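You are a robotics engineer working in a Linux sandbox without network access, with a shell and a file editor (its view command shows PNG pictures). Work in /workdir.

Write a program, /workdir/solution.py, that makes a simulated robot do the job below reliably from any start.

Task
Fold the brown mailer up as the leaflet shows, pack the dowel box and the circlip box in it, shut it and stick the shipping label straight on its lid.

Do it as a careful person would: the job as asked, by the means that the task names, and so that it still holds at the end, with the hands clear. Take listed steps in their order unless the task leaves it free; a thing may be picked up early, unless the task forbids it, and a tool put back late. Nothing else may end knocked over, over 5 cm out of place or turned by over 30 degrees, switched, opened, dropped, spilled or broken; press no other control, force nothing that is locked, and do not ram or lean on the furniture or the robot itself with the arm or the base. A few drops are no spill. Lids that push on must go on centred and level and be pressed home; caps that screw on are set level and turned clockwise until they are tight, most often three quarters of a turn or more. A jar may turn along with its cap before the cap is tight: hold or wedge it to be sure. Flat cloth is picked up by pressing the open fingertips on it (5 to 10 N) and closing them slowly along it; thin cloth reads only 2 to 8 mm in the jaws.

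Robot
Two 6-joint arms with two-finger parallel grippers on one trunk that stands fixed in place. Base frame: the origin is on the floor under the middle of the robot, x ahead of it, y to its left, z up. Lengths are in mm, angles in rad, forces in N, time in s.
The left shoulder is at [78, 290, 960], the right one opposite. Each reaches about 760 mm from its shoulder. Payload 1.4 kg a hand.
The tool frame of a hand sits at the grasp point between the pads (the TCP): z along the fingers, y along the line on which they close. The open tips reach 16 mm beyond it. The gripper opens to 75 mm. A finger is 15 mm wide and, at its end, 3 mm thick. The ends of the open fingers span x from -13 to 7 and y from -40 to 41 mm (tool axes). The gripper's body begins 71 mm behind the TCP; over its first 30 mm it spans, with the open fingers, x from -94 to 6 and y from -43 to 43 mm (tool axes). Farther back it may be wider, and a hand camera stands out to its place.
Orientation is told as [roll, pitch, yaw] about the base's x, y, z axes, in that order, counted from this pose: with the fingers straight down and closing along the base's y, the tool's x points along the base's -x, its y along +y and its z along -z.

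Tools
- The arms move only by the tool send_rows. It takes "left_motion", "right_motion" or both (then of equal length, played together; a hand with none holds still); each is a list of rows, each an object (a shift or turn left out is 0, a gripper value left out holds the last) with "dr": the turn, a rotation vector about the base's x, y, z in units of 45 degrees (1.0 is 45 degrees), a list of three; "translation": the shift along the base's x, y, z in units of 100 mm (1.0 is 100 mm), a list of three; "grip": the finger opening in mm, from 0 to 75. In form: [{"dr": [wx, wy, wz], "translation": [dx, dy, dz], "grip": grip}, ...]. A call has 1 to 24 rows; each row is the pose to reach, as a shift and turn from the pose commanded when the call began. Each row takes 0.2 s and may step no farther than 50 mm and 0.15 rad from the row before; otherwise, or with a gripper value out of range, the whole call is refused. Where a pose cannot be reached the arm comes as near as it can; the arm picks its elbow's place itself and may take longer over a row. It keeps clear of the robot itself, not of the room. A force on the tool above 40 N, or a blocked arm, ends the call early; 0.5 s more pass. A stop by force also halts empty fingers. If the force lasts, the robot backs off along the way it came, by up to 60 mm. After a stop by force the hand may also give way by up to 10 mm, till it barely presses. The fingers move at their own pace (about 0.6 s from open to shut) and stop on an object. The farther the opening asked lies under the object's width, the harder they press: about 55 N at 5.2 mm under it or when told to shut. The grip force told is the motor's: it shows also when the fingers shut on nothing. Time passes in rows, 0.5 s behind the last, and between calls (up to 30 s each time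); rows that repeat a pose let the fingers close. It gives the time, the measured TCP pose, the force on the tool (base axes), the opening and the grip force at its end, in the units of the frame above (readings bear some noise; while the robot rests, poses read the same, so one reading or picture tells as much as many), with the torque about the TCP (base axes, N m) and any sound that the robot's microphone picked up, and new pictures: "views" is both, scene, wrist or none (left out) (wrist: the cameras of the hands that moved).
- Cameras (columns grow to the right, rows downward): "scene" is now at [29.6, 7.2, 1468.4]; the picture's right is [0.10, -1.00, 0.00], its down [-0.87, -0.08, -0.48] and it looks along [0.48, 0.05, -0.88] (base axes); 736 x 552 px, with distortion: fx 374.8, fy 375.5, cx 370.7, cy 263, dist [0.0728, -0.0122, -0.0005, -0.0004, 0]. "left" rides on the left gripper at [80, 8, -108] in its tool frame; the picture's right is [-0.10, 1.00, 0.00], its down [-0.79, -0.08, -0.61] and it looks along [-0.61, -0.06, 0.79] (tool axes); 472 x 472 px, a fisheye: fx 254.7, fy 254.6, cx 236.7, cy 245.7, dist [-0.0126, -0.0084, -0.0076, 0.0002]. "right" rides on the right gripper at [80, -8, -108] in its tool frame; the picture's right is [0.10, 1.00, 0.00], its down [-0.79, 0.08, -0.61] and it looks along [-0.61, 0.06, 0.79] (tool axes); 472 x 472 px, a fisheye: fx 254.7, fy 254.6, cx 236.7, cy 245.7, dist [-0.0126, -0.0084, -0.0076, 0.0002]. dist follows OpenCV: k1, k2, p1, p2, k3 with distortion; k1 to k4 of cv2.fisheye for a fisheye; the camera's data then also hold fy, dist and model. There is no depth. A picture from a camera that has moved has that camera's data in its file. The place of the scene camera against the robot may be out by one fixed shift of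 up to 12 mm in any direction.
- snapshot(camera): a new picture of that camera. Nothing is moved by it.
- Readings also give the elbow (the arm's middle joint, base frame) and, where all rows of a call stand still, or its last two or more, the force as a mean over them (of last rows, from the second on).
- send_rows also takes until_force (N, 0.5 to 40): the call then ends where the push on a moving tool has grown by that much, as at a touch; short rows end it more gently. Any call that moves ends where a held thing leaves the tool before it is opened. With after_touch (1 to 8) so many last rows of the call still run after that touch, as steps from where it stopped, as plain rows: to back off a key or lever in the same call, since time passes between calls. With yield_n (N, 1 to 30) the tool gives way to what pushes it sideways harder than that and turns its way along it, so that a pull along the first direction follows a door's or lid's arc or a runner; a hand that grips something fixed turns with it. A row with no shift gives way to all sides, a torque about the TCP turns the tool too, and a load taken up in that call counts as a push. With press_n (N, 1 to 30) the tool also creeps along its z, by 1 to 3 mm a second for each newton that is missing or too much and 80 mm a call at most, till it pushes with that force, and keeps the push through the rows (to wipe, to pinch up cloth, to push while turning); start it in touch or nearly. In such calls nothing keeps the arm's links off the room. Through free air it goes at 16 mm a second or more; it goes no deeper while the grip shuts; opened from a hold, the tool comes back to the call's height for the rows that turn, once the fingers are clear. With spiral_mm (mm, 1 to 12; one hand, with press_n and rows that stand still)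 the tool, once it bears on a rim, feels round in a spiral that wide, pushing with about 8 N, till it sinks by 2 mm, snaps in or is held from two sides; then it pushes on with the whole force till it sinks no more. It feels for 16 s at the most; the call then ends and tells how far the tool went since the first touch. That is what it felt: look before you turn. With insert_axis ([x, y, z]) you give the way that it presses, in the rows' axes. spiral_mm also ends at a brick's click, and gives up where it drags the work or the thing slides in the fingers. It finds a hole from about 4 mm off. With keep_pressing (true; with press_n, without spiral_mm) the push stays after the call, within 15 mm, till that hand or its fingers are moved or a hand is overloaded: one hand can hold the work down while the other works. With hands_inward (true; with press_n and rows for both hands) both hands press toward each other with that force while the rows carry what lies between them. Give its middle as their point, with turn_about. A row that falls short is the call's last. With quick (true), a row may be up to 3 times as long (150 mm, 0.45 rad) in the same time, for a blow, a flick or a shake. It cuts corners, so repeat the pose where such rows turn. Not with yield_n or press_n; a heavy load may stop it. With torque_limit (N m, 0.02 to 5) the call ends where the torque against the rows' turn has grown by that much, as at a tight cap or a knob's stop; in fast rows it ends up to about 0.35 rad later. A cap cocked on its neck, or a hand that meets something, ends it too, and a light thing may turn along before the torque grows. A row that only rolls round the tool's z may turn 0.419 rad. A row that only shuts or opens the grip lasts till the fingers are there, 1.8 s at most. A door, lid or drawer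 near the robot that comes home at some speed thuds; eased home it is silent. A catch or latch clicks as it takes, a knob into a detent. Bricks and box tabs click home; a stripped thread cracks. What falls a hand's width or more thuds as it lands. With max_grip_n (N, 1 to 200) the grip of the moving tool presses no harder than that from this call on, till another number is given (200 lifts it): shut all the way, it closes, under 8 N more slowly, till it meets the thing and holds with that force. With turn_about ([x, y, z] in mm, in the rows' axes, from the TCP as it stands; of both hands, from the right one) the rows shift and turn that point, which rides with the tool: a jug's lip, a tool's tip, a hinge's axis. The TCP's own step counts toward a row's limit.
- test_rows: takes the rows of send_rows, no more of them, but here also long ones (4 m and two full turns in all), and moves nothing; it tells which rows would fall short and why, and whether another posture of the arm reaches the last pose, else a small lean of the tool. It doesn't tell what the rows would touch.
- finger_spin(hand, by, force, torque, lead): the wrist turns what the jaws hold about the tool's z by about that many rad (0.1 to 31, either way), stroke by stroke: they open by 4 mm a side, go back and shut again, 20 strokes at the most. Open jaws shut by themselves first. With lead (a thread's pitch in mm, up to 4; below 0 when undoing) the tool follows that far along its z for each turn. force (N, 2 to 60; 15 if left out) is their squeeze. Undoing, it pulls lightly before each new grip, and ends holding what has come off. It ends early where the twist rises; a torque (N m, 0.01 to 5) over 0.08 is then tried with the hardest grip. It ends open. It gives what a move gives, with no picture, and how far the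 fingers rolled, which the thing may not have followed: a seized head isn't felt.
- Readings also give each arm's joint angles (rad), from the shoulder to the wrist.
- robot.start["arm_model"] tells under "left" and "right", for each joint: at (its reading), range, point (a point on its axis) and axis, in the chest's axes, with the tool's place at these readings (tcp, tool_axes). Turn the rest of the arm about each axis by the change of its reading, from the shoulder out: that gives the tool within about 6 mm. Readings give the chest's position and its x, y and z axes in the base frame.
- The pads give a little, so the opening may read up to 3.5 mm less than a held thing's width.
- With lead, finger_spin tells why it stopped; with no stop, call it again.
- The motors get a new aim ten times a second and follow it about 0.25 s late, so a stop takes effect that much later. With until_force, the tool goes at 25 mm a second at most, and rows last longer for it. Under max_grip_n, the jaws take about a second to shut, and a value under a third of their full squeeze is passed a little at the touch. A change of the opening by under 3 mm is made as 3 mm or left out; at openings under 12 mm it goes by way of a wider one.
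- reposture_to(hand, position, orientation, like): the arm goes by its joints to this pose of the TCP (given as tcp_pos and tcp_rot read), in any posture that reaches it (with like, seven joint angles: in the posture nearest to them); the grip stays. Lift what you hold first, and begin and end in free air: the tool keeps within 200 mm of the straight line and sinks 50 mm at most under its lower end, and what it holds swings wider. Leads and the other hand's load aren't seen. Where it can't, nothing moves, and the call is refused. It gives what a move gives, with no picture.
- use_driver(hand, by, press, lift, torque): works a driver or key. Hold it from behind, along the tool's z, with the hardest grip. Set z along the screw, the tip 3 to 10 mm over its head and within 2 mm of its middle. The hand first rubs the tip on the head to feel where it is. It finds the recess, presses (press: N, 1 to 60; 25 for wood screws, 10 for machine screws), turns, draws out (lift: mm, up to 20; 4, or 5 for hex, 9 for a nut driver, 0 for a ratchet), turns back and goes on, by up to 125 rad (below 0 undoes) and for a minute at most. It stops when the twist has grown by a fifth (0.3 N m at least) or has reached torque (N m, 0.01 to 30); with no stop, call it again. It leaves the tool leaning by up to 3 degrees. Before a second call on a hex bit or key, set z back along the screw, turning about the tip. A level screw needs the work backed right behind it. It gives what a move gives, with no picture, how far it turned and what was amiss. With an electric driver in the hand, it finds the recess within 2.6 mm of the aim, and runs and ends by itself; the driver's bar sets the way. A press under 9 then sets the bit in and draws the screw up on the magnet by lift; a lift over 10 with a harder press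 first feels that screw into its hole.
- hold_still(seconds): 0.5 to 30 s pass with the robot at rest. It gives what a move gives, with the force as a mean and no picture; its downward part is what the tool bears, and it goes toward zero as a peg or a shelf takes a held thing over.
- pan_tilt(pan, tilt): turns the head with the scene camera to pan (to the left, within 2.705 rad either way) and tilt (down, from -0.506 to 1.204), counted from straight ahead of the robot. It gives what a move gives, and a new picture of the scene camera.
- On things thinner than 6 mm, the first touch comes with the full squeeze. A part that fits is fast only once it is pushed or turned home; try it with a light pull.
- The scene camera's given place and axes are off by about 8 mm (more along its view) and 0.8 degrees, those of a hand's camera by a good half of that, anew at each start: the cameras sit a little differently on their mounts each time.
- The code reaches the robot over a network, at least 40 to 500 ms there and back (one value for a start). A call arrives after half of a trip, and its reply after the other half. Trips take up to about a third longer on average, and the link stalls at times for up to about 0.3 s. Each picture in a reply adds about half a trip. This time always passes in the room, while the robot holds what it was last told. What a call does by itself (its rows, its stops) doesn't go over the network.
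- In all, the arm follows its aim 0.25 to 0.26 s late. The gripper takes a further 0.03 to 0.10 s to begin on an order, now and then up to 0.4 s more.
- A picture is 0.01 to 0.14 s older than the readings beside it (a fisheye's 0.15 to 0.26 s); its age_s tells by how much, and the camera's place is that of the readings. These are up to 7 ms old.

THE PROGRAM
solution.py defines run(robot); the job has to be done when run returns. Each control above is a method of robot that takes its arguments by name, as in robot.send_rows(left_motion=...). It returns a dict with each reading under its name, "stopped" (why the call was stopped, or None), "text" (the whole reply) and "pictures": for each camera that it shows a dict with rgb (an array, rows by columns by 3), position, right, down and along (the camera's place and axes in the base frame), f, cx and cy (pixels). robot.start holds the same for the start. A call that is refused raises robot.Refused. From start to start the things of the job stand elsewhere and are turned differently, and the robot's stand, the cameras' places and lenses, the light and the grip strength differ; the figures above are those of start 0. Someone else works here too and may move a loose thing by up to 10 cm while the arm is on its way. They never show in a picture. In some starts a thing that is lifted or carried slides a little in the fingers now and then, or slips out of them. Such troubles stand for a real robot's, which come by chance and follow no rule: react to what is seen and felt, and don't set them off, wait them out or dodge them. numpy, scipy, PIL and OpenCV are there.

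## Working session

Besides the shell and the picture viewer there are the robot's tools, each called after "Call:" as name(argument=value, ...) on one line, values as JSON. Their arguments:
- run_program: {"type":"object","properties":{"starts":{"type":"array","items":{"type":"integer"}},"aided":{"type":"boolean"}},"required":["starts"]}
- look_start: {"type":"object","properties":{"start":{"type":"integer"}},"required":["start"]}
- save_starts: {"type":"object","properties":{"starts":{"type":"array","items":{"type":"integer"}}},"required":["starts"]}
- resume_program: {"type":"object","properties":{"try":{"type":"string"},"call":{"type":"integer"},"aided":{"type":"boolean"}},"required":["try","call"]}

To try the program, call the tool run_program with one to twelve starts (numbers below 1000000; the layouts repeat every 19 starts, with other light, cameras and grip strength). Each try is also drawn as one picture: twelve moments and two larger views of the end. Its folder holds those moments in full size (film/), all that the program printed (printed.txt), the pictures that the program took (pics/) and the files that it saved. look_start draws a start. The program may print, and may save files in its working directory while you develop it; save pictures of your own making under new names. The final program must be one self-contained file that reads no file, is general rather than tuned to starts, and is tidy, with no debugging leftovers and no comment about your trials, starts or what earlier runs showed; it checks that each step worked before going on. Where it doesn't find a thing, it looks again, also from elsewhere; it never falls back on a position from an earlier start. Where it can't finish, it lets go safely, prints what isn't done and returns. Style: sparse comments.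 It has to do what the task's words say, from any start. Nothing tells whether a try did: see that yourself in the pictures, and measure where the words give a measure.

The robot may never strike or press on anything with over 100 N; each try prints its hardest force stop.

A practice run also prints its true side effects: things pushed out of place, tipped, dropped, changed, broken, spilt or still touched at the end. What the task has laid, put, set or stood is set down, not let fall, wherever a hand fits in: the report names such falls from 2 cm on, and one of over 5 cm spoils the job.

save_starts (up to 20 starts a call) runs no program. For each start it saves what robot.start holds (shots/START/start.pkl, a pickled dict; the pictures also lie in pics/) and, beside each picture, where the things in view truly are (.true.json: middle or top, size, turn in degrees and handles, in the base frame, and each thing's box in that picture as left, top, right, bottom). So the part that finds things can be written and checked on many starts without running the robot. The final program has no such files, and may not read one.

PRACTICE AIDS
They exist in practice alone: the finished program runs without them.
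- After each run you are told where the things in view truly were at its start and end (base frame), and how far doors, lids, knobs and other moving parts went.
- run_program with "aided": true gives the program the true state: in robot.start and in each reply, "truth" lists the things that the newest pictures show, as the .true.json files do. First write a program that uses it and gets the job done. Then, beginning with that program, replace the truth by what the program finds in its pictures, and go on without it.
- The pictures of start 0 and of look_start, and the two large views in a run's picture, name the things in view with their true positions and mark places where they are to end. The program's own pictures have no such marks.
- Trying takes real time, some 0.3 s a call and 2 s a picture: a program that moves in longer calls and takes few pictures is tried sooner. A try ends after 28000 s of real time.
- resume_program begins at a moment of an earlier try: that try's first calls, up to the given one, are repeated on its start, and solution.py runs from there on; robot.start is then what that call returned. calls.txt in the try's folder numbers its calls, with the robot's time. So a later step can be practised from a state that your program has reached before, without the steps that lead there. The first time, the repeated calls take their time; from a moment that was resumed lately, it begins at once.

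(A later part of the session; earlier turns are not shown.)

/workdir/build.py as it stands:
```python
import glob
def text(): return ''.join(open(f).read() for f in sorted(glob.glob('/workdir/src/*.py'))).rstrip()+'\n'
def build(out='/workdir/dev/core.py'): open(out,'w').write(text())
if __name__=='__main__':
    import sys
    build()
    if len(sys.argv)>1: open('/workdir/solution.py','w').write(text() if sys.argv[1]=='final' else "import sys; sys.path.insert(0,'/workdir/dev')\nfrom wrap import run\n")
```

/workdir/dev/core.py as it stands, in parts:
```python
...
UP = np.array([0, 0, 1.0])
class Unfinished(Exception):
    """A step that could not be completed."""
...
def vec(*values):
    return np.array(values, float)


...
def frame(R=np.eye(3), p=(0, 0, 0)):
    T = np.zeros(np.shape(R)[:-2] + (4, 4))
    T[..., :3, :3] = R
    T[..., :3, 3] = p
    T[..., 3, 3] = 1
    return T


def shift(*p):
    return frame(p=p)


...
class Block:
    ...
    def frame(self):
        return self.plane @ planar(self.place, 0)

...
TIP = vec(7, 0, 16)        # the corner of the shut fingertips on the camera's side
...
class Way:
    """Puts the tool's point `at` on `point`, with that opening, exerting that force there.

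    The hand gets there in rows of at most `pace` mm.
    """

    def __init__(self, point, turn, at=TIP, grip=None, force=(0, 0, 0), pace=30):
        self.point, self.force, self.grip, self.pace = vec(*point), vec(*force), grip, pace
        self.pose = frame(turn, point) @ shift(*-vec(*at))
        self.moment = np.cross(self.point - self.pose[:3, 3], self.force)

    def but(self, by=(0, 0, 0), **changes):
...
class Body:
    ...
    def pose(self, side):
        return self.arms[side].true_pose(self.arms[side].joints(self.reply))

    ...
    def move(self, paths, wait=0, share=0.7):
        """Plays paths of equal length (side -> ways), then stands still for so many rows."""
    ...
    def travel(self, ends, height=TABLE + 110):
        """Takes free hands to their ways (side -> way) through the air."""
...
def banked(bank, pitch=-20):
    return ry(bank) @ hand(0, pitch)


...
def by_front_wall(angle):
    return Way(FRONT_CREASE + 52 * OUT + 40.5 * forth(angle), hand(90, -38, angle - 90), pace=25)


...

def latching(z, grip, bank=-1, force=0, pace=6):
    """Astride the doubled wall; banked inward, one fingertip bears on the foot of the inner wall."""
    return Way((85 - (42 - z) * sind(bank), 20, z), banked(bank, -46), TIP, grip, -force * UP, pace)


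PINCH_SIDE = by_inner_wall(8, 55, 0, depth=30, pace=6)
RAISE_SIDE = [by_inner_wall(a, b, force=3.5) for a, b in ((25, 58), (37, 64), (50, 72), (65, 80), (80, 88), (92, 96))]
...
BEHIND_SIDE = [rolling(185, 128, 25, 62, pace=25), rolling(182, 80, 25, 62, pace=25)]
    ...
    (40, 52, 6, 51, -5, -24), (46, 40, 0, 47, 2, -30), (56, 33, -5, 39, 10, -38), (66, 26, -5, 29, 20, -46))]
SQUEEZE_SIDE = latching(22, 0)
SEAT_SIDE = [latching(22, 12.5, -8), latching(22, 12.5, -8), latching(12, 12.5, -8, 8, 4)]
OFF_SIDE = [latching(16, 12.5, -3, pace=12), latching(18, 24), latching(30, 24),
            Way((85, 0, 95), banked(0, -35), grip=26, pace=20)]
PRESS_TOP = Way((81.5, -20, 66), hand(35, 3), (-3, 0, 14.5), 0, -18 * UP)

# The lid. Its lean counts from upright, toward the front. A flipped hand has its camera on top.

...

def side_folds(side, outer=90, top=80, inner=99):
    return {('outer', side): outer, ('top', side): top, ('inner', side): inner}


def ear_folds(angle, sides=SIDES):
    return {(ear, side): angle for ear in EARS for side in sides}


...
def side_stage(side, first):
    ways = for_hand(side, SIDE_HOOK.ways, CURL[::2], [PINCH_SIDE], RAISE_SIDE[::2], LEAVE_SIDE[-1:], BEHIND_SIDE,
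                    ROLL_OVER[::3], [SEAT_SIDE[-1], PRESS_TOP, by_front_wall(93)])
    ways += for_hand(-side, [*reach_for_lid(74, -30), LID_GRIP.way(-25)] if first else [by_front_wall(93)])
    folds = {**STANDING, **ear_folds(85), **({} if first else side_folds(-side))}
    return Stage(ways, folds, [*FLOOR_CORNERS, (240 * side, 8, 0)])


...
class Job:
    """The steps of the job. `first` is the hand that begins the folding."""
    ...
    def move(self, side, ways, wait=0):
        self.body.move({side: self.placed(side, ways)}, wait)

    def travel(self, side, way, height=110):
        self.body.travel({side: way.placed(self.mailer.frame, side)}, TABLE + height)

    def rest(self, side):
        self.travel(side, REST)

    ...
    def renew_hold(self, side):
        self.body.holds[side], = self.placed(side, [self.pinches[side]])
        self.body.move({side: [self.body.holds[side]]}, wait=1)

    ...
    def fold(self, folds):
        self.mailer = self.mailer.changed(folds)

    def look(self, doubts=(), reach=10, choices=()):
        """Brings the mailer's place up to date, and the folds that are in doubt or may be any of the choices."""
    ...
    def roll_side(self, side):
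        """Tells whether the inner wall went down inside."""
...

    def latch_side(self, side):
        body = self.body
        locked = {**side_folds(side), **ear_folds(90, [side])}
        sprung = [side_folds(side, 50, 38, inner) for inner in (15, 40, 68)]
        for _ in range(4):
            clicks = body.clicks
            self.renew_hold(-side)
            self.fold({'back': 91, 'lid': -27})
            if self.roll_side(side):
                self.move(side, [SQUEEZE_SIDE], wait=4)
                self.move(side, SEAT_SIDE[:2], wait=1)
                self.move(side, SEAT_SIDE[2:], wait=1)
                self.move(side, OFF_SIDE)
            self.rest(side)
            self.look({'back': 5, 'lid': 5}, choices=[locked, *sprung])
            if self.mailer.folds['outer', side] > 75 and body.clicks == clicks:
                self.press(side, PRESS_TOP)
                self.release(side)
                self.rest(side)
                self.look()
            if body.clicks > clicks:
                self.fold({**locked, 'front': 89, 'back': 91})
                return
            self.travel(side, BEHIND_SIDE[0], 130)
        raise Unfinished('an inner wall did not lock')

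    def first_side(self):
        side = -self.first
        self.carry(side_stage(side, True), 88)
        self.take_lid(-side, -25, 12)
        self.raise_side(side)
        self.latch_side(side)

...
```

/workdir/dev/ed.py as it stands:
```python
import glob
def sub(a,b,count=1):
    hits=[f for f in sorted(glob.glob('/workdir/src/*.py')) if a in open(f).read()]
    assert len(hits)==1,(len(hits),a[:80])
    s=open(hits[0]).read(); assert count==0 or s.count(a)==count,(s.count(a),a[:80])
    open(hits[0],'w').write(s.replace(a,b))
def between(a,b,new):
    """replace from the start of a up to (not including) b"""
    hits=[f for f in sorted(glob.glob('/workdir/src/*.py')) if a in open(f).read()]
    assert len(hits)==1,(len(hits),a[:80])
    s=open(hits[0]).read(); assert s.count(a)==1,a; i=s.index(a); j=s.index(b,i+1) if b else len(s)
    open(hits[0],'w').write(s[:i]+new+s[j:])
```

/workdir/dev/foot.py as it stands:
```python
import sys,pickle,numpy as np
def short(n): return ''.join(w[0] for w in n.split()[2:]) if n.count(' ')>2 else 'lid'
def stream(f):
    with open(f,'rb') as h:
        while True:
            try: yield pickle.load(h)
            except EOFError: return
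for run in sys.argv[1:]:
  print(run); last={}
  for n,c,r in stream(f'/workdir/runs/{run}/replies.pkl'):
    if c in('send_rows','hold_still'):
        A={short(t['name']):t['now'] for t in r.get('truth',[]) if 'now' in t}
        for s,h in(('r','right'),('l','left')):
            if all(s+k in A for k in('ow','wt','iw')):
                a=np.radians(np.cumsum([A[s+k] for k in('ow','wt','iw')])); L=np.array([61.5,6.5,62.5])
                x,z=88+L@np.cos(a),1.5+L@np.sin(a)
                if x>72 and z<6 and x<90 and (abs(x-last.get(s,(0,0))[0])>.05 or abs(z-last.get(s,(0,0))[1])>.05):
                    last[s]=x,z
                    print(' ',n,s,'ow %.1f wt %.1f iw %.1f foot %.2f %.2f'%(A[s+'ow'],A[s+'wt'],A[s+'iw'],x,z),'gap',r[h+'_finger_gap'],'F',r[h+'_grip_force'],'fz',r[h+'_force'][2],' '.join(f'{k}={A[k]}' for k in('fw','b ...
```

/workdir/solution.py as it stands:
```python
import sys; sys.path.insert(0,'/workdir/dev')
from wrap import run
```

```bash
cd /workdir; sed -n '/== 6/,/== 8/p' runs/088_start16/log.txt | cut -c1-210
```

```text
132 == 6 one side t=285 real=310
134 first_side/carry L[-73. -59.  42.] lag[2. 2. 2.] f[ 2. -1.  4.] g2.3 M377,7,-99 
135 first_side/carry L[-75. -62.  42.] lag[4. 4. 2.] f[2. 0. 3.] g2.3 M376,7,-99 
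136   fit card [386.   9. -99.] share 0.97 err 10.4,2.2,-0.1  [1]
137 first_side/carry/renew_hold L[-52. -55.  42.] lag[-2. -1.  1.] f[-3. -2. 16.] g2.3 M377,8,-99 
139 first_side/take_lid R[ 62. 112. 102.] lag[ 0.  0. -2.] f[-1.  3. -0.] g67.9 M377,8,-99 
140 first_side/take_lid/pinch R[ 62. 112. 102.] lag[-0. -6.  4.] f[2. 1. 2.] g2.3 M377,8,-99 bw=69 lid=-7
141 first_side/take_lid/hold/renew_hold R[37. 54. 62.] lag[ 2.  3. -5.] f[1. 2. 9.] g2.3 M377,8,-99 bw=89 lid=-25
142 first_side/take_lid/hand_over/release L[-52. -55.  87.] lag[-0. -1. -2.] f[ 1. -1. -1.] g28.4 M377,8,-99 
144   fit card [388.  10. -99.] share 0.93 err 10.6,2.4,0.4  [1]
146 first_side/raise_side/hook L[-222.    8.    0.] lag[ 1.  3. -1.] f[-1.  2.  6.] g36.2 M377,8,-99 bw=92 lid=-29
147 first_side/raise_side/hook L[-214.    8.   19.] lag[ 2.  1. -3.] f[-5.  1.  0.] g36.8 M376,10,-98 liw=6 lwt=7
148 first_side/raise_side/hook L[-214.    8.   19.] lag[-1. -1. -1.] f[-8.  1.  1.] g37.1 M376,10,-98 
149 first_side/raise_side L[-178.  -10.   30.] lag[-5.  0. -0.] f[-3.  1.  1.] g36.5 M376,10,-98 liw=19 lwt=20 low=7
150 first_side/raise_side/pinch L[-172.  -10.   38.] lag[3. 1. 2.] f[ 2.  0. -1.] g2.0 M376,10,-98 low=18 bw=90 lid=-25
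151 first_side/raise_side L[-83. -10.  91.] lag[-1. -1. -1.] f[-4. -0. -1.] g2.0 M376,10,-98 liw=1 lwt=5 low=90 lbe=90
152 first_side/raise_side L[-185.  -10.  128.] lag[-0.  2.  1.] f[ 1. -1.  0.] g62.1 M376,10,-98 liw=6 low=43
153   fit card [385.  12. -98.] share 0.99 err 9.3,2.1,-0.2 bw=91(90) lid=-29(-25) [1]
154 first_side/latch_side/renew_hold R[37. 54. 62.] lag[ 4. -0. -6.] f[ 1.  2. 10.] g2.3 M376,10,-98 
155 first_side/latch_side/roll_side L[-42. -10.  66.] lag[-9. -2. -3.] f[-2. -2.  3.] g54.8 M376,10,-98 liw=21 lwt=71 low=90 lid=-28
156 first_side/latch_side/roll_side L[-46.   2.  40.] lag[ 2. -1.  6.] f[-0. -1.  2.] g46.7 M376,10,-98 liw=42 lwt=75
157 first_side/latch_side/roll_side L[-66.  20.  26.] lag[ 2. -1.  3.] f[0. 1. 2.] g27.8 M376,10,-98 liw=53 lwt=99
158 first_side/latch_side L[-85.  20.  22.] lag[-1.  2.  9.] f[-2. -4.  6.] g8.7 M376,10,-99 liw=111 lwt=69
159 first_side/latch_side L[-88.  20.  22.] lag[2. 3. 7.] f[-2. -2.  4.] g12.2 M376,10,-99 
160 !! heard: click, click
160 first_side/latch_side L[-89.  20.  12.] lag[ 1.  5. 10.] f[-6. -8. 18.] g11.3 M376,10,-99 liw=101 lwt=80
161 first_side/latch_side L[-85.   0.  95.] lag[-1. -2. -4.] f[-1. -0. -1.] g26.7 M377,10,-99 
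163   fit card [387.  13. -99.] share 0.99 err 10.6,2.9,-0.0 bw=94(91) lid=-33(-28) [1]
163   fit card [386.  12. -99.] share 0.99 err 10.4,2.4,0.1 low=89(90) lwt=53(79) liw=99(100) lbe=90(90) lfe=90(90) bw=93(91) lid=-32(-28) [1]
163 == 7 the other side t=353 real=389
165 second_side/take_front L[-52. -52.  42.] lag[-1.  1.  4.] f[1. 0. 1.] g33.9 M376,10,-99 
166 second_side/take_front/pinch L[-52. -52.  42.] lag[-1. -2.  3.] f[-1. -1.  1.] g2.6 M376,10,-99 fw=91
167 ond_side/take_front/hold_front/hold/renew_hold L[-52. -52.  42.] lag[-3. -1.  2.] f[-1. -3. 15.] g2.6 M376,10,-99 
168 second_side/take_front/hand_over/release R[165.  86. 156.] lag[-2. -1.  2.] f[ 0. -1.  0.] g60.0 M376,10,-99 
170   fit card [386.  13. -99.] share 0.70 err 9.0,2.7,0.1  [1]
172 second_side/carry L[-30. -63.  42.] lag[2. 5. 4.] f[-1.  1.  1.] g2.3 M376,-8,-92 
173 second_side/carry L[-32. -68.  42.] lag[4. 9. 4.] f[-0.  1.  3.] g2.3 M375,-8,-92 z744 t1 
174   fit card [385.  -6. -91.] share 0.64 err 9.9,2.1,0.8  [1]
175 second_side/carry/renew_hold L[-52. -52.  42.] lag[-3. -0.  2.] f[-3. -4. 15.] g2.3 M374,-9,-92 
177 second_side/raise_side/hook R[222.   8.   0.] lag[-1.  4. -1.] f[0. 1. 6.] g36.0 M375,-9,-92 
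178 second_side/raise_side/hook R[214.   8.  19.] lag[ 0.  3. -2.] f[7. 1. 1.] g36.5 M374,-11,-93 riw=4 rwt=4 row=3
179 second_side/raise_side/hook R[214.   8.  19.] lag[ 3.  1. -0.] f[ 7. -0.  0.] g36.8 M374,-11,-93 
180 second_side/raise_side R[178. -10.  30.] lag[ 6.  2. -1.] f[ 4. -1.  2.] g36.5 M375,-11,-93 riw=20 rwt=29 row=-0
181 second_side/raise_side/pinch R[172. -10.  38.] lag[ 1.  3. -0.] f[-1.  1.  0.] g2.0 M375,-10,-93 row=10
182 second_side/raise_side R[ 83. -10.  91.] lag[1. 4. 5.] f[5. 1. 3.] g2.0 M375,-10,-93 riw=-3 rwt=9 row=90
183 second_side/raise_side R[185. -10. 128.] lag[-2.  2.  2.] f[-0. -0.  0.] g62.3 M375,-11,-93 riw=4 rwt=12
184   fit card [385.  -8. -93.] share 0.87 err 10.1,3.1,0.1 bw=94(91) lid=-32(-26) [1]
185 second_side/latch_side/renew_hold L[-52. -52.  42.] lag[-2. -1.  2.] f[-4. -3. 16.] g2.6 M375,-11,-93 
186 second_side/latch_side/roll_side R[ 42. -10.  66.] lag[ 8. -3. -4.] f[ 1. -1.  2.] g55.1 M375,-11,-93 riw=14 rwt=81
187 second_side/latch_side/roll_side R[46.  2. 40.] lag[-2. -4.  5.] f[-1. -1.  2.] g47.0 M375,-11,-93 riw=17 rwt=99
188 second_side/latch_side/roll_side R[66. 20. 26.] lag[ 0. -5.  5.] f[-1. -3.  2.] g29.0 M376,-11,-93 riw=52
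189 second_side/latch_side R[85. 20. 22.] lag[ 0.  2. 10.] f[ 2. -5.  7.] g8.7 M381,-9,-92 riw=112 rwt=68
190 second_side/latch_side R[88. 20. 22.] lag[-4.  2.  7.] f[ 3. -4.  4.] g14.2 M381,-9,-92 riw=106 rbe=91
191 second_side/latch_side R[89. 20. 12.] lag[-2.  4.  8.] f[ 2. -1. 10.] g13.6 M381,-9,-92 riw=110
192 second_side/latch_side R[85.  0. 95.] lag[ 1. -2. -3.] f[ 1. -0. -1.] g24.4 M379,-10,-93 riw=63 rwt=54 row=52 rbe=88
194   fit card [389.  -8. -93.] share 0.80 err 10.1,3.1,-0.4 bw=94(91) lid=-31(-25) [1]
194   fit card [389.  -8. -93.] share 0.99 err 10.0,3.0,-0.4 row=52(52) rwt=48(54) riw=68(63) rbe=90(88) rfe=90(89) bw=94(91) lid=-31(-25) [1]
196 second_side/latch_side/renew_hold L[-52. -52.  42.] lag[-3. -1.  1.] f[-2. -3. 16.] g2.3 M379,-11,-93 lid=-25
197 second_side/latch_side/roll_side R[ 42. -10.  66.] lag[ 9. -8. -9.] f[ 1. -2. -1.] g54.5 M379,-11,-93 riw=66 row=73
198 second_side/latch_side/roll_side R[46.  2. 40.] lag[ 4. -4.  1.] f[ 1. -1.  2.] g46.7 M379,-11,-94 riw=70 rwt=60 row=84
199 second_side/latch_side/roll_side R[66. 20. 26.] lag[ 1. -3.  4.] f[ 1. -2.  2.] g29.0 M379,-11,-93 riw=84 rwt=71 row=90
200 second_side/latch_side R[85. 20. 22.] lag[1. 3. 7.] f[ 3. -3.  5.] g8.4 M382,-10,-93 riw=115 rwt=64
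201 second_side/latch_side R[88. 20. 22.] lag[-2.  3.  4.] f[ 2. -2.  2.] g14.2 M382,-10,-93 riw=107 rwt=69
202 second_side/latch_side R[89. 20. 12.] lag[-3.  3.  7.] f[ 2. -1.  9.] g13.6 M382,-10,-93 
203 second_side/latch_side R[85.  0. 95.] lag[ 3. -1. -3.] f[ 0.  1. -2.] g27.0 M382,-10,-93 
205   fit card [392.  -8. -93.] share 0.99 err 9.8,1.6,-0.0 bw=94(91) lid=-31(-25) [1]
205   fit card [392.  -8. -93.] share 0.99 err 9.8,1.9,-0.1 row=90(90) rwt=48(69) riw=99(109) rbe=90(90) rfe=90(90) bw=94(91) lid=-31(-25) [1]
207 second_side/latch_side/press/press R[ 82. -20.  66.] lag[-2.  1. -0.] f[-1.  1. 10.] g0.0 M382,-10,-93 
208 second_side/latch_side/press/press R[ 82. -20.  67.] lag[-2.  1. -1.] f[-1.  2. 17.] g0.0 M382,-10,-93 
209 second_side/latch_side/release R[ 82. -20.  94.] lag[ 1. -1. -3.] f[-0.  0. -0.] g0.0 M382,-10,-93 
211   fit card [392.  -9. -93.] share 0.99 err 9.9,1.5,-0.2  [1]
213 second_side/latch_side/renew_hold L[-52. -52.  42.] lag[-3. -1.  2.] f[-3. -2. 15.] g2.3 M382,-11,-93 
214 second_side/latch_side/roll_side R[ 42. -10.  66.] lag[11. -7. -8.] f[ 2. -1.  0.] g55.4 M382,-11,-94 riw=69 rwt=48 row=71
215 second_side/latch_side/roll_side R[46.  2. 40.] lag[ 4. -3.  1.] f[ 2. -0.  0.] g48.7 M382,-11,-94 riw=72 rwt=57 row=83
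216 second_side/latch_side/roll_side R[66. 20. 26.] lag[-0. -2.  5.] f[ 1. -1.  1.] g28.7 M382,-11,-94 riw=86 rwt=68 row=90
217 second_side/latch_side R[85. 20. 22.] lag[1. 4. 5.] f[ 2. -1.  4.] g8.4 M384,-10,-93 riw=113
218 second_side/latch_side R[88. 20. 22.] lag[-3.  3.  4.] f[ 2. -1.  1.] g14.2 M384,-10,-93 riw=106
219 second_side/latch_side R[89. 20. 12.] lag[-2.  4.  6.] f[ 1. -1.  9.] g13.6 M384,-10,-93 riw=109
220 second_side/latch_side R[85. -0. 95.] lag[ 1. -1. -3.] f[-1. -1. -1.] g26.7 M384,-10,-93 
222   fit card [394.  -8. -93.] share 0.98 err 10.2,1.6,-0.1 bw=94(91) lid=-32(-25) [1]
222   fit card [394.  -8. -93.] share 0.99 err 10.3,1.8,-0.2 row=90(90) rwt=49(69) riw=99(109) rbe=90(90) rfe=90(90) bw=95(91) lid=-33(-25) [1]
224 second_side/latch_side/press/press R[ 82. -20.  66.] lag[-1. -0.  0.] f[-1.  1. 10.] g0.0 M384,-11,-93 
225 second_side/latch_side/press/press R[ 82. -20.  67.] lag[-1.  0. -1.] f[ 1.  1. 16.] g0.0 M384,-11,-93 
226 second_side/latch_side/release R[ 82. -20.  94.] lag[ 2. -2. -3.] f[-0.  1. -1.] g0.0 M384,-11,-93 
228   fit card [395.  -9. -93.] share 0.98 err 9.6,2.1,-0.3  [1]
230 second_side/latch_side/renew_hold L[-52. -52.  42.] lag[-3. -1.  2.] f[-3. -4. 15.] g2.3 M385,-11,-94 
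231 second_side/latch_side/roll_side R[ 42. -10.  66.] lag[ 8. -8. -9.] f[ 0. -0. -1.] g55.4 M385,-11,-94 
232 second_side/latch_side/roll_side R[46.  2. 40.] lag[1. 1. 2.] f[0. 1. 1.] g48.4 M385,-11,-94 
233 second_side/latch_side/roll_side R[66. 20. 26.] lag[-2.  2.  2.] f[-1.  1.  0.] g29.6 M385,-11,-94 
234 second_side/latch_side R[85. 20. 22.] lag[1. 2. 6.] f[ 3. -3.  7.] g8.4 M385,-11,-93 riw=118 rwt=62
235 second_side/latch_side R[88. 20. 22.] lag[-1.  2.  4.] f[ 3. -2.  3.] g12.5 M385,-11,-93 riw=110 rwt=69
236 second_side/latch_side R[89. 20. 12.] lag[-2.  3.  7.] f[ 1. -1.  8.] g12.8 M385,-11,-93 rwt=72
237 !! stopped in row 1 (right hand): the held thing left the tool; the commanded pose is now the measured one
238 second_side/latch_side R[85.  0. 95.] lag[-0. -3. -4.] f[-1. -0. -1.] g26.7 M386,-11,-94 riw=105 rwt=74
240   fit card [396.  -9. -94.] share 0.99 err 10.2,1.5,0.3 bw=94(91) lid=-32(-25) [1]
240   fit card [396.  -9. -94.] share 0.99 err 10.2,1.7,0.2 row=90(90) rwt=76(74) riw=99(105) rbe=90(90) rfe=90(90) bw=94(91) lid=-33(-25) [1]
242 !! heard: click, click
242 second_side/latch_side/press/press R[ 82. -20.  66.] lag[-1. -1. -1.] f[ 1.  1. 11.] g0.0 M386,-11,-94 riw=99 rwt=81
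243 second_side/latch_side/press/press R[ 82. -20.  68.] lag[-2. -1. -4.] f[-0.  1. 15.] g0.0 M386,-11,-94 riw=94 rwt=87
244 second_side/latch_side/release R[ 82. -20.  94.] lag[ 0. -4. -4.] f[ 2. -2.  0.] g0.0 M386,-11,-94 
246   fit card [397. -10. -94.] share 0.97 err 10.5,2.2,0.1  [1]
246 == 8 packing t=530 real=604
```

```bash
cd /workdir
cat > /tmp/e.py <<'E'
import sys; sys.path.insert(0,'/workdir/dev')
from ed import *
sub('''    """Puts the tool's point `at` on `point`, with that opening, exerting that force there.
''','''    """Puts the tool's point `at` on `point`, with that opening, exerting that force there and that couple.
''')
sub('''force=(0, 0, 0), pace=30):
        self.point, self.force, self.grip, self.pace = vec(*point), vec(*force), grip, pace
        self.pose = frame(turn, point) @ shift(*-vec(*at))
        self.moment = np.cross(self.point - self.pose[:3, 3], self.force)
''','''force=(0, 0, 0), pace=30, couple=(0, 0, 0)):
        self.point, self.force, self.grip, self.pace = vec(*point), vec(*force), grip, pace
        self.pose = frame(turn, point) @ shift(*-vec(*at))
        self.moment = np.cross(self.point - self.pose[:3, 3], self.force) + couple
''')
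E
python /tmp/e.py
cat > /tmp/p1.py <<'E'
def lever(z,F,down=3,grip=None,gap=12.5,pace=5):
    g=gap+F/9; b=-np.degrees(np.arcsin((g-9.4)/(62-z)))
    return Way((80.5+g/2,20,z),banked(b,-46),TIP,grip,-down*UP,pace,couple=(0,-F*(62-z),0))
def latch_side(self,side):
    body=self.body
    self.renew_hold(-side); self.fold({'back':91,'lid':-27})
    self.roll_side(side)
    self.move(side,[Way((84,20,18),banked(-5,-46),TIP,21,-2*UP,5)],wait=1)
    self.move(side,[lever(12,4,grip=12.5)],wait=2)
    for F in (8,12,16,20,24,18,12,8,5,3,1): self.move(side,[lever(12,F)],wait=1)
    for d in (8,13,18): self.move(side,[lever(10,6,d)],wait=1)
    self.move(side,OFF_SIDE)
    raise Unfinished('test')
Job.latch_side=latch_side
E
echo '{"patch":"/tmp/p1.py","step":0.6}' > dev/cfg.json; python build.py dev; cat runs/088_start16/calls.txt | sed -n '186,190p'; grep -n "roll_side" runs/088_start9/log.txt | head; grep -n "roll_side" runs/088_start7/log.txt | head -4
```

```text
186 403.1 s send_rows
187 404.9 s send_rows
188 406.6 s send_rows
189 408.4 s send_rows
190 409.7 s send_rows
99:156 first_side/latch_side/roll_side L[-42. -10.  66.] lag[-11.  -2.  -2.] f[-3.  1.  3.] g55.1 M374,28,-95 liw=22 lwt=68 low=90
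100:157 first_side/latch_side/roll_side L[-46.   2.  40.] lag[ 1. -2.  7.] f[-1. -1.  2.] g46.8 M374,28,-95 liw=42 lwt=73
101:158 first_side/latch_side/roll_side L[-66.  20.  26.] lag[-0. -3.  2.] f[ 0. -1.  2.] g27.5 M374,28,-95 liw=54 lwt=99
109:167 first_side/latch_side/roll_side L[-42. -10.  66.] lag[-11.  -9. -10.] f[-2. -1. -0.] g54.7 M375,28,-95 liw=68 low=72
110:168 first_side/latch_side/roll_side L[-46.   2.  40.] lag[-4. -8. -1.] f[-0. -1.  1.] g46.9 M375,28,-95 liw=81 low=83
111:169 first_side/latch_side/roll_side L[-66.  20.  26.] lag[-1. -3.  2.] f[-2. -1.  1.] g29.9 M376,28,-95 liw=86 lwt=69 low=88
119:178 first_side/latch_side/roll_side L[-42. -10.  66.] lag[-12.  -8. -10.] f[-1. -1.  1.] g54.6 M376,27,-96 liw=70 lwt=48 low=71
120:179 first_side/latch_side/roll_side L[-46.   2.  40.] lag[-5. -6.  1.] f[-1. -2.  0.] g46.8 M376,27,-96 liw=79 lwt=51 low=83
121:180 first_side/latch_side/roll_side L[-66.  20.  26.] lag[-1. -1.  2.] f[-1. -1.  1.] g28.2 M376,27,-96 liw=88 lwt=69 low=88
153:216 second_side/latch_side/roll_side R[ 42. -10.  66.] lag[10. -5. -6.] f[ 2. -1.  2.] g55.3 M373,-4,-92 riw=16 rwt=84
101:156 first_side/latch_side/roll_side L[-42. -10.  66.] lag[-8. -1. -3.] f[-2. -0.  3.] g55.4 M422,51,-97 liw=22 lwt=68 low=90
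102:157 first_side/latch_side/roll_side L[-46.   2.  40.] lag[ 2. -1.  6.] f[ 0. -0.  2.] g48.2 M422,51,-98 liw=41 lwt=72
103:158 first_side/latch_side/roll_side L[-66.  20.  26.] lag[ 1. -0.  4.] f[-0. -0.  2.] g29.0 M422,51,-98 liw=52 lwt=98
111:167 first_side/latch_side/roll_side L[-42. -10.  66.] lag[-12.  -8. -10.] f[-3. -0.  5.] g55.4 M423,50,-98 liw=82 lwt=36 low=69
```

```bash
cd /workdir; grep -n "roll_side" runs/088_start9/log.txt | sed -n '10,12p'
```

```text
153:216 second_side/latch_side/roll_side R[ 42. -10.  66.] lag[10. -5. -6.] f[ 2. -1.  2.] g55.3 M373,-4,-92 riw=16 rwt=84
154:217 second_side/latch_side/roll_side R[46.  2. 40.] lag[-2. -1.  1.] f[-1. -0.  3.] g48.3 M373,-4,-92 riw=20 rwt=99
156:219 second_side/latch_side/roll_side R[66. 20. 26.] lag[-2.  0.  4.] f[-1. -2.  3.] g29.1 M377,-3,-92 riw=54
```

Call:
resume_program(try="088_start16", call=188, aided=true)

```text
start 16: the program ran to its end; ended at 441 s after 21 calls; force stops 0; side effects: mb mailer front is still touched; picture: runs/089_start16/film.png
truly, at the start (base frame, mm): brown mailer middle [404.0, 63.0, 741.0], turned -87.0 degrees; dowel box middle [544.0, -181.0, 748.0], turned 94.0 degrees; brown mailer inside top [408.0, 63.0, 743.0], turned -87.0 degrees; circlip box middle [639.0, -194.0, 749.0], turned -110.0 degrees; shipping label middle [513.0, 364.0, 815.0], turned -109.0 degrees; brown mailer left front ear middle [315.0, 167.0, 741.0], turned to -0.0 degrees (shut 90.0, open 0.0); brown mailer left outer wall middle [398.0, 182.0, 741.0], turned to -0.0 degrees (shut 90.0, open 0.0); brown mailer left wall top middle [396.0, 215.0, 741.0], turned to 0.0 degrees (shut 90.0, open 0.0); brown mailer left inner wall middle [395.0, 249.0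, 741.0], turned to 0.0 degrees (shut 90.0, open 0.0); brown mailer front wall middle [319.0, 59.0, 741.0], turned to 0.0 degrees (shut 90.0, open 0.0); brown mailer left back ear middle [481.0, 175.0, 741.0], turned to 0.0 degrees (shut 90.0, open 0.0); brown mailer back wall middle [488.0, 67.0, 741.0], turned to -0.0 degrees (shut 90.0, open 0.0); brown mailer left lid wing middle [566.0, 170.0, 741.0], turned to 0.0 degrees (shut 90.0, open 0.0); brown mailer right front ear middle [326.0, -50.0, 741.0], turned to -0.0 degrees (shut 90.0, open 0.0); brown mailer right outer wall middle [409.0, -56.0, 741.0], turned to -0.0 degrees (shut 90.0, open 0.0); brown mailer lid middle [571.0, 71.0, 741.0], turned to -0.0 degrees (shut 90.0, open 0.0)
truly, at the end (base frame, mm): brown mailer middle [382.0, -10.0, 742.0], turned -93.0 degrees; dowel box middle [549.0, -298.0, 748.0], turned 45.0 degrees; brown mailer inside top [386.0, -10.0, 743.0], turned -93.0 degrees; circlip box middle [639.0, -194.0, 749.0], turned -110.0 degrees; brown mailer right wall top middle [379.0, -95.0, 802.0], turned to 92.4 degrees (shut 90.0, open 0.0); brown mailer left wall top middle [386.0, 75.0, 803.0], turned to 79.3 degrees (shut 90.0, open 0.0); brown mailer left inner wall middle [386.0, 72.0, 774.0], turned to 99.9 degrees (shut 90.0, open 0.0); brown mailer front wall middle [329.0, -7.0, 772.0], turned to 91.3 degrees (shut 90.0, open 0.0); brown mailer left outer wall middle [387.0, 79.0, 772.0], turned to 89.6 degrees (shut 90.0, open 0.0); brown mailer right outer wall middle [378.0, -98.0, 772.0], turned to 89.6 degrees (shut 90.0, open 0.0); brown mailer right inner wall middle [379.0, -91.0, 772.0], turned to 87.0 degrees (shut 90.0, open 0.0); brown mailer right front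 ear middle [349.0, -93.0, 770.0], turned to 89.5 degrees (shut 90.0, open 0.0); brown mailer right back ear middle [408.0, -96.0, 770.0], turned to 89.5 degrees (shut 90.0, open 0.0); brown mailer right lid wing middle [453.0, -113.0, 850.0], turned to -0.1 degrees (shut 90.0, open 0.0); brown mailer back wall middle [436.0, -12.0, 772.0], turned to 90.6 degrees (shut 90.0, open 0.0); brown mailer lid middle [458.0, -13.0, 850.0], turned to -25.5 degrees (shut 90.0, open 0.0)
truly, parts that move: brown mailer left front ear turns from 90 (shut) to 0 (open) degrees: -0 at the start, -76.5 to 155.4 on the way, 89.5 at the end; brown mailer left outer wall turns from 90 (shut) to 0 (open) degrees: -0 at the start, -0 to 90.4 on the way, 89.6 at the end; brown mailer left wall top turns from 90 (shut) to 0 (open) degrees: 0 at the start, 0 to 99.1 on the way, 79.3 at the end; brown mailer left inner wall turns from 90 (shut) to 0 (open) degrees: 0 at the start, 0 to 111.4 on the way, 99.9 at the end; brown mailer front wall turns from 90 (shut) to 0 (open) degrees: 0 at the start, 0 to 160.5 on the way, 91.3 at the end; brown mailer left back ear turns from 90 (shut) to 0 (open) degrees: 0 at the start, -28 to 136.8 on the way, 89.5 at the end; brown mailer back wall turns from 90 (shut) to 0 (open) degrees: -0 at the start, -0 to 148.6 on the way, 90.6 at the end; brown mailer left lid wing turns from 90 (shut) to 0 (open) degrees: 0 at the start, -1.4 to 1.3 on the way, -1.2 at the end
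FAILED 7 the other side test call 206
```

Call:
resume_program(try="088_start7", call=158, aided=true)

```text
start 7: the program ran to its end; ended at 397 s after 22 calls; force stops 0; side effects: mb mailer lid is still touched; mb mailer right dust is still touched; picture: runs/090_start7/film.png
truly, at the start (base frame, mm): brown mailer middle [445.0, -102.0, 741.0], turned -71.0 degrees; dowel box middle [648.0, -342.0, 748.0], turned 105.0 degrees; brown mailer inside top [448.0, -100.0, 743.0], turned -71.0 degrees; circlip box middle [553.0, -357.0, 749.0], turned -104.0 degrees; shipping label middle [648.0, 209.0, 815.0], turned -105.0 degrees; brown mailer left front ear middle [330.0, -27.0, 741.0], turned to -0.0 degrees (shut 90.0, open 0.0); brown mailer left inner wall middle [383.0, 74.0, 741.0], turned to 0.0 degrees (shut 90.0, open 0.0); brown mailer left wall top middle [394.0, 43.0, 741.0], turned to 0.0 degrees (shut 90.0, open 0.0); brown mailer left outer wall middle [405.0, 11.0, 741.0], turned to -0.0 degrees (shut 90.0, open 0.0); brown mailer front wall middle [365.0, -129.0, 741.0], turned to 0.0 degrees (shut 90.0, open 0.0); brown mailer left back ear middle [487.0, 28.0, 741.0], turned to 0.0 degrees (shut 90.0, open 0.0); brown mailer back wall middle [524.0, -74.0, 741.0], turned to -0.0 degrees (shut 90.0, open 0.0); brown mailer left lid wing middle [570.0, 47.0, 741.0], turned to 0.0 degrees (shut 90.0, open 0.0); brown mailer right front ear middle [402.0, -232.0, 741.0], turned to -0.0 degrees (shut 90.0, open 0.0); brown mailer lid middle [603.0, -46.0, 741.0], turned to -0.0 degrees (shut 90.0, open 0.0); brown mailer right outer wall middle [484.0, -214.0, 741.0], turned to -0.0 degrees (shut 90.0, open 0.0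)
truly, at the end (base frame, mm): brown mailer middle [422.0, 50.0, 741.0], turned -98.0 degrees; dowel box middle [648.0, -342.0, 748.0], turned 105.0 degrees; brown mailer inside top [426.0, 50.0, 743.0], turned -98.0 degrees; circlip box middle [547.0, -379.0, 749.0], turned 180.0 degrees; shipping label middle [648.0, 209.0, 815.0], turned -105.0 degrees; brown mailer right lid wing middle [484.0, -58.0, 850.0], turned to -0.6 degrees (shut 90.0, open 0.0); brown mailer left wall top middle [434.0, 135.0, 802.0], turned to 92.7 degrees (shut 90.0, open 0.0); brown mailer lid middle [497.0, 40.0, 850.0], turned to -27.5 degrees (shut 90.0, open 0.0); brown mailer left inner wall middle [433.0, 131.0, 772.0], turned to 86.6 degrees (shut 90.0, open 0.0); brown mailer left outer wall middle [434.0, 138.0, 772.0], turned to 89.6 degrees (shut 90.0, open 0.0); brown mailer left front ear middle [403.0, 139.0, 771.0], turned to 89.5 degrees (shut 90.0, open 0.0); brown mailer left lid wing middle [511.0, 138.0, 850.0], turned to -1.2 degrees (shut 90.0, open 0.0); brown mailer tuck flap middle [532.0, 35.0, 921.0], turned to 0.4 degrees (shut 90.0, open 0.0); brown mailer right back ear middle [440.0, -38.0, 770.0], turned to 89.2 degrees (shut 90.0, open 0.0); brown mailer back wall middle [475.0, 43.0, 772.0], turned to 91.3 degrees (shut 90.0, open 0.0); brown mailer front wall middle [368.0, 58.0, 772.0], turned to 88.4 degrees (shut 90.0, open 0.0)
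truly, parts that move: brown mailer left front ear turns from 90 (shut) to 0 (open) degrees: -0 at the start, -74.6 to 154.8 on the way, 89.5 at the end; brown mailer left inner wall turns from 90 (shut) to 0 (open) degrees: 0 at the start, 0 to 98.8 on the way, 86.6 at the end; brown mailer left wall top turns from 90 (shut) to 0 (open) degrees: 0 at the start, 0 to 97.5 on the way, 92.7 at the end; brown mailer left outer wall turns from 90 (shut) to 0 (open) degrees: -0 at the start, -0 to 90.4 on the way, 89.6 at the end; brown mailer front wall turns from 90 (shut) to 0 (open) degrees: 0 at the start, 0 to 160 on the way, 88.4 at the end; brown mailer left back ear turns from 90 (shut) to 0 (open) degrees: 0 at the start, -29.7 to 134.9 on the way, 89.5 at the end; brown mailer back wall turns from 90 (shut) to 0 (open) degrees: -0 at the start, -0 to 149 on the way, 91.3 at the end; brown mailer left lid wing turns from 90 (shut) to 0 (open) degrees: 0 at the start, -1.4 to 1.2 on the way, -1.2 at the end
FAILED 6 one side test call 177
```

```bash
cd /workdir; ls runs | tail -3
```

```text
088_start9
089_start16
090_start7
```

```bash
cd /workdir; for r in 089_start16 090_start7; do sed -n '/live from/,$p' runs/$r/log.txt | cut -c1-170; python dev/foot.py $r | tail -22 | cut -c1-130; done; ls -la --time-style=full-iso runs/089_start16/log.txt runs/090_start7/log.txt
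```

```text
187 -- live from here
188 second_side/roll_side R[66. 20. 26.] lag[ 0. -5.  5.] f[-1. -3.  2.] g29.0 M376,-11,-93 riw=52
189 second_side R[84. 20. 18.] lag[-2. -1. 13.] f[ 2. -7. 13.] g22.3 M378,-10,-92 riw=64 rwt=96
190 second_side R[87. 20. 12.] lag[-4.  3. 19.] f[ 3. -9. 17.] g15.4 M381,-9,-92 rfe=94 riw=96 rwt=74 rbe=94
191 second_side R[87. 20. 12.] lag[-4.  4. 19.] f[  4. -10.  16.] g15.7 M381,-9,-92 
192 second_side R[87. 20. 12.] lag[-3.  4. 19.] f[ 3. -7. 16.] g15.7 M381,-9,-92 riw=96
193 second_side R[88. 20. 12.] lag[-3.  4. 19.] f[ 4. -8. 14.] g15.9 M382,-9,-91 rwt=74
194 second_side R[88. 20. 12.] lag[-3.  5. 19.] f[ 3. -8. 16.] g15.9 M382,-9,-91 riw=98 rwt=72
195 second_side R[88. 20. 12.] lag[-3.  5. 19.] f[ 2. -8. 14.] g15.7 M382,-9,-91 rfe=93 riw=101 rwt=71 rbe=93
196 second_side R[88. 20. 12.] lag[-1.  5. 19.] f[ 1. -8. 13.] g14.2 M382,-9,-91 rfe=92 riw=106 rwt=69 rbe=92
197 second_side R[87. 20. 12.] lag[-2.  7. 14.] f[-0. -1.  8.] g13.3 M382,-9,-91 rfe=91 riw=109 rbe=91
198 !! stopped in row 3 (right hand): the held thing left the tool; the commanded pose is now the measured one
199 second_side R[87. 20. 12.] lag[-0.  6.  7.] f[-0. -0.  6.] g11.3 M383,-9,-92 rfe=90 riw=101 rwt=79 rbe=90
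200 second_side R[87. 20. 12.] lag[-1.  6.  7.] f[0. 0. 4.] g11.0 M383,-9,-92 
201 !! heard: click, click
201 second_side R[87. 20. 12.] lag[ 1.  0. -1.] f[-1. -1.  1.] g13.9 M383,-9,-92 riw=100 rwt=80 row=90
202 second_side R[87. 20. 12.] lag[-1. -2. -2.] f[-1.  0.  5.] g13.9 M383,-9,-92 
203 second_side R[87. 20. 10.] lag[-0. -3. -1.] f[-1.  1.  9.] g13.6 M383,-9,-92 riw=100
204 second_side R[87. 20. 10.] lag[-0. -4. -3.] f[-1.  1. 12.] g13.6 M383,-9,-92 riw=96 rwt=84
205 second_side R[87. 20. 10.] lag[ 1. -6. -5.] f[-1.  1. 20.] g13.9 M383,-9,-92 riw=86 rwt=94
206 second_side R[85.  0. 95.] lag[ 3. -4. -4.] f[ 0. -1. -1.] g26.7 M382,-10,-93 riw=87 rwt=92
206 FAILED test
089_start16
  164 l ow 89.6 wt 79.3 iw 99.9 foot 80.74 1.76 gap 33.9 F 0.1 fz 0.5 fw=88.5 bw=91.2 
  195 r ow 90.5 wt 71.1 iw 101.1 foot 73.35 3.06 gap 15.7 F 23.5 fz 14.1 fw=91.3 
  196 r ow 90.5 wt 68.9 iw 106.2 foot 76.58 2.97 gap 14.2 F 16.0 fz 13.2 fw=91.3 
  197 r ow 90.4 wt 68.7 iw 108.8 foot 79.21 2.86 gap 13.3 F 5.6 fz 7.5 fw=91.3 
  198 r ow 90.4 wt 74.9 iw 105.3 foot 81.94 2.15 gap 11.0 F 4.5 fz 0.4 fw=91.3 
  199 r ow 90.4 wt 79.0 iw 101.3 foot 81.95 1.70 gap 11.3 F 4.3 fz 6.2 fw=91.3 
  201 r ow 89.7 wt 80.0 iw 100.2 foot 81.82 1.66 gap 13.9 F 1.0 fz 1.0 fw=91.3 CLICK
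  202 r ow 89.7 wt 80.2 iw 99.9 foot 81.70 1.64 gap 13.9 F 0.4 fz 5.2 fw=91.3 
  203 r ow 89.7 wt 80.3 iw 99.6 foot 81.48 1.63 gap 13.6 F 0.5 fz 8.8 fw=91.3 
  204 r ow 89.7 wt 84.3 iw 96.1 foot 81.97 1.18 gap 13.6 F 0.1 fz 12.5 fw=91.3 
  205 r ow 89.6 wt 94.4 iw 86.0 foot 81.95 0.05 gap 13.9 F 0.7 fz 19.6 fw=91.2 
  206 r ow 89.6 wt 92.4 iw 87.0 foot 80.84 0.28 gap 26.7 F 0.0 fz -1.3 fw=91.3 
157 -- live from here
158 first_side/roll_side L[-66.  20.  26.] lag[ 1. -0.  4.] f[-0. -0.  2.] g29.0 M422,51,-98 liw=52 lwt=98 low=89
159 !! stopped in row 3 (left hand): the held thing left the tool; the commanded pose is now the measured one
160 first_side L[-84.  20.  18.] lag[ 2.  4. 10.] f[-1. -5.  9.] g19.7 M424,50,-98 liw=79 lwt=85 low=90
161 !! heard: click, click | stopped in row 6 (left hand): the held thing left the tool; the commanded pose is now the measured one
162 first_side L[-87.  20.  12.] lag[-2. -4. -4.] f[1. 0. 1.] g12.7 M424,50,-98 liw=98 lwt=82
163 first_side L[-87.  20.  12.] lag[-1. -5. -5.] f[1. 1. 2.] g13.0 M424,50,-98 
164 first_side L[-87.  20.  12.] lag[-1. -4. -5.] f[ 0. -1.  2.] g11.0 M424,50,-98 
165 first_side L[-88.  20.  12.] lag[-1. -5. -5.] f[ 0. -1.  2.] g11.0 M424,50,-98 
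166 first_side L[-88.  20.  12.] lag[-1. -5. -5.] f[-0. -0.  3.] g11.0 M424,50,-98 
167 first_side L[-88.  20.  12.] lag[-0. -6. -5.] f[ 0. -1.  3.] g11.5 M424,50,-98 
168 first_side L[-88.  20.  12.] lag[-2. -5. -4.] f[ 1. -0.  2.] g11.5 M424,50,-98 
169 first_side L[-87.  20.  12.] lag[-1. -5. -5.] f[-1. -1.  3.] g11.0 M424,50,-98 
170 first_side L[-87.  20.  12.] lag[-2. -6. -6.] f[2. 0. 1.] g13.9 M424,50,-98 liw=97 lwt=83
171 first_side L[-87.  20.  12.] lag[-3. -6. -6.] f[1. 0. 2.] g13.9 M424,50,-98 
172 first_side L[-87.  20.  12.] lag[-2. -6. -6.] f[ 1. -1.  3.] g13.9 M424,50,-98 
173 first_side L[-87.  20.  12.] lag[-2. -6. -6.] f[-0. -1.  4.] g13.7 M424,50,-98 
174 first_side L[-87.  20.  10.] lag[-1. -7. -6.] f[1. 1. 8.] g13.7 M424,50,-98 low=90
175 first_side L[-87.  20.  10.] lag[-2. -9. -8.] f[ 1.  1. 14.] g13.7 M424,50,-98 liw=93 lwt=87
176 first_side L[-87.  20.  10.] lag[ -1. -11. -10.] f[-0.  1. 17.] g11.5 M424,50,-98 liw=87 lwt=94 low=90
177 first_side L[-85.   0.  95.] lag[-2. -4. -6.] f[-0.  1. -1.] g26.9 M422,50,-98 lwt=93 low=90
177 FAILED test
090_start7
  161 l ow 89.8 wt 80.4 iw 98.8 foot 80.72 1.62 gap 12.7 F 0.4 fz -0.2 fw=88.2 bw=91.1 CLICK
  162 l ow 89.7 wt 82.5 iw 97.8 foot 81.88 1.38 gap 12.7 F 0.8 fz 0.8 fw=88.2 bw=91.3 
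  163 l ow 89.7 wt 82.6 iw 97.8 foot 81.99 1.37 gap 13.0 F 1.6 fz 2.2 fw=88.2 bw=91.3 
  164 l ow 90.4 wt 82.6 iw 97.8 foot 81.99 1.30 gap 11.0 F 17.0 fz 2.5 fw=88.3 bw=91.2 
  170 l ow 89.7 wt 83.2 iw 97.1 foot 81.87 1.30 gap 13.9 F 1.5 fz 0.7 fw=88.3 bw=91.3 
  173 l ow 89.7 wt 83.2 iw 96.9 foot 81.65 1.30 gap 13.7 F 1.0 fz 4.1 fw=88.3 bw=91.3 
  174 l ow 89.6 wt 83.3 iw 96.7 foot 81.54 1.30 gap 13.7 F 0.5 fz 7.9 fw=88.3 bw=91.3 
  175 l ow 89.6 wt 87.1 iw 93.0 foot 81.61 0.87 gap 13.7 F 0.1 fz 13.6 fw=88.3 bw=91.3 
  176 l ow 90.4 wt 93.6 iw 86.8 foot 81.96 0.05 gap 11.5 F 5.1 fz 16.6 fw=88.3 bw=91.2 
  177 l ow 89.6 wt 92.7 iw 86.6 foot 80.73 0.25 gap 26.9 F 0.0 fz -0.7 bw=91.3 
-rw-r--r-- 1 agent agent 4133 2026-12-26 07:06:30.086246727 +0000 runs/089_start16/log.txt
-rw-r--r-- 1 agent agent 4225 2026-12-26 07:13:57.746226623 +0000 runs/090_start7/log.txt
```

```bash
cd /workdir
cat > /tmp/e.py <<'E'
import sys; sys.path.insert(0,'/workdir/dev')
from ed import *
between('def latching(z, grip','PINCH_SIDE =','''def astride(z, grip, pace=12):
    return Way((84, 22, z), banked(-4, -48), TIP, grip, pace=pace)


def levering(z, push, down, grip=None):
    """Astride the doubled wall and banked inward, so that one fingertip pushes the inner wall's foot out."""
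    gap, lever = 12 + push / 9, 62 - z
    return Way((80.5 + gap / 2, 22, z), banked(np.degrees((9.4 - gap) / lever), -48), TIP, grip, -down * UP, 6,
               (0, -push * lever, 0))


''')
between('SQUEEZE_SIDE =','# The lid. Its','''SWING_SIDE = [astride(28, 20, 6), levering(29, 6, 0, 12.5), *[levering(29, 18, -1)] * 3]
SEAT_SIDE = [levering(14, 6, 2), *[levering(14, 15, -1)] * 4, *[levering(13, 6, 1)] * 2, levering(7, 4, 6),
             *[levering(7, 4, 14)] * 3]
OFF_SIDE = [astride(14, None), astride(16, 26), astride(30, 26), Way((85, 0, 95), banked(0, -35), grip=26, pace=20)]


''')
sub('[SEAT_SIDE[-1], PRESS_TOP, by_front_wall(93)]','[SEAT_SIDE[1], SEAT_SIDE[-1], by_front_wall(93)]')
between('    def latch_side(self, side):','    def first_side(self):','''    def seat_side(self, side):
        """Tells whether the tabs clicked; at the end the hand's body bears on the wall's top."""
        clicks = self.body.clicks
        self.move(side, SWING_SIDE)
        for _ in range(3):
            self.move(side, SEAT_SIDE)
            if self.body.clicks > clicks:
                break
        self.move(side, OFF_SIDE)
        return self.body.clicks > clicks

    def latch_side(self, side):
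        locked = {**side_folds(side), **ear_folds(90, [side])}
        sprung = [side_folds(side, 50, 38, inner) for inner in (15, 40, 68)]
        for _ in range(4):
            self.renew_hold(-side)
            self.fold({'back': 91, 'lid': -27})
            stands = self.mailer.folds['outer', side] > 75
            self.travel(side, OFF_SIDE[-1] if stands else BEHIND_SIDE[0], 95)
            if stands:
                self.move(side, OFF_SIDE[2:3])
            clicked = (stands or self.roll_side(side)) and self.seat_side(side)
            self.rest(side)
            self.look({'back': 5, 'lid': 5}, choices=[locked, *sprung])
            if clicked and self.mailer.folds['outer', side] > 75:
                self.fold({**locked, 'front': 89, 'back': 91})
                return
        raise Unfinished('an inner wall did not lock')

''')
sub('def side_folds(side, outer=90, top=80, inner=99):','def side_folds(side, outer=90, top=88, inner=91):')
E
python /tmp/e.py
cat > /tmp/p1.py <<'E'
def latch_side(self,side):
    self.renew_hold(-side); self.fold({'back':91,'lid':-27})
    self.roll_side(side)
    log('clicked',self.seat_side(side))
    raise Unfinished('test')
Job.latch_side=latch_side
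E
python build.py dev
```

```text
(no output)
```

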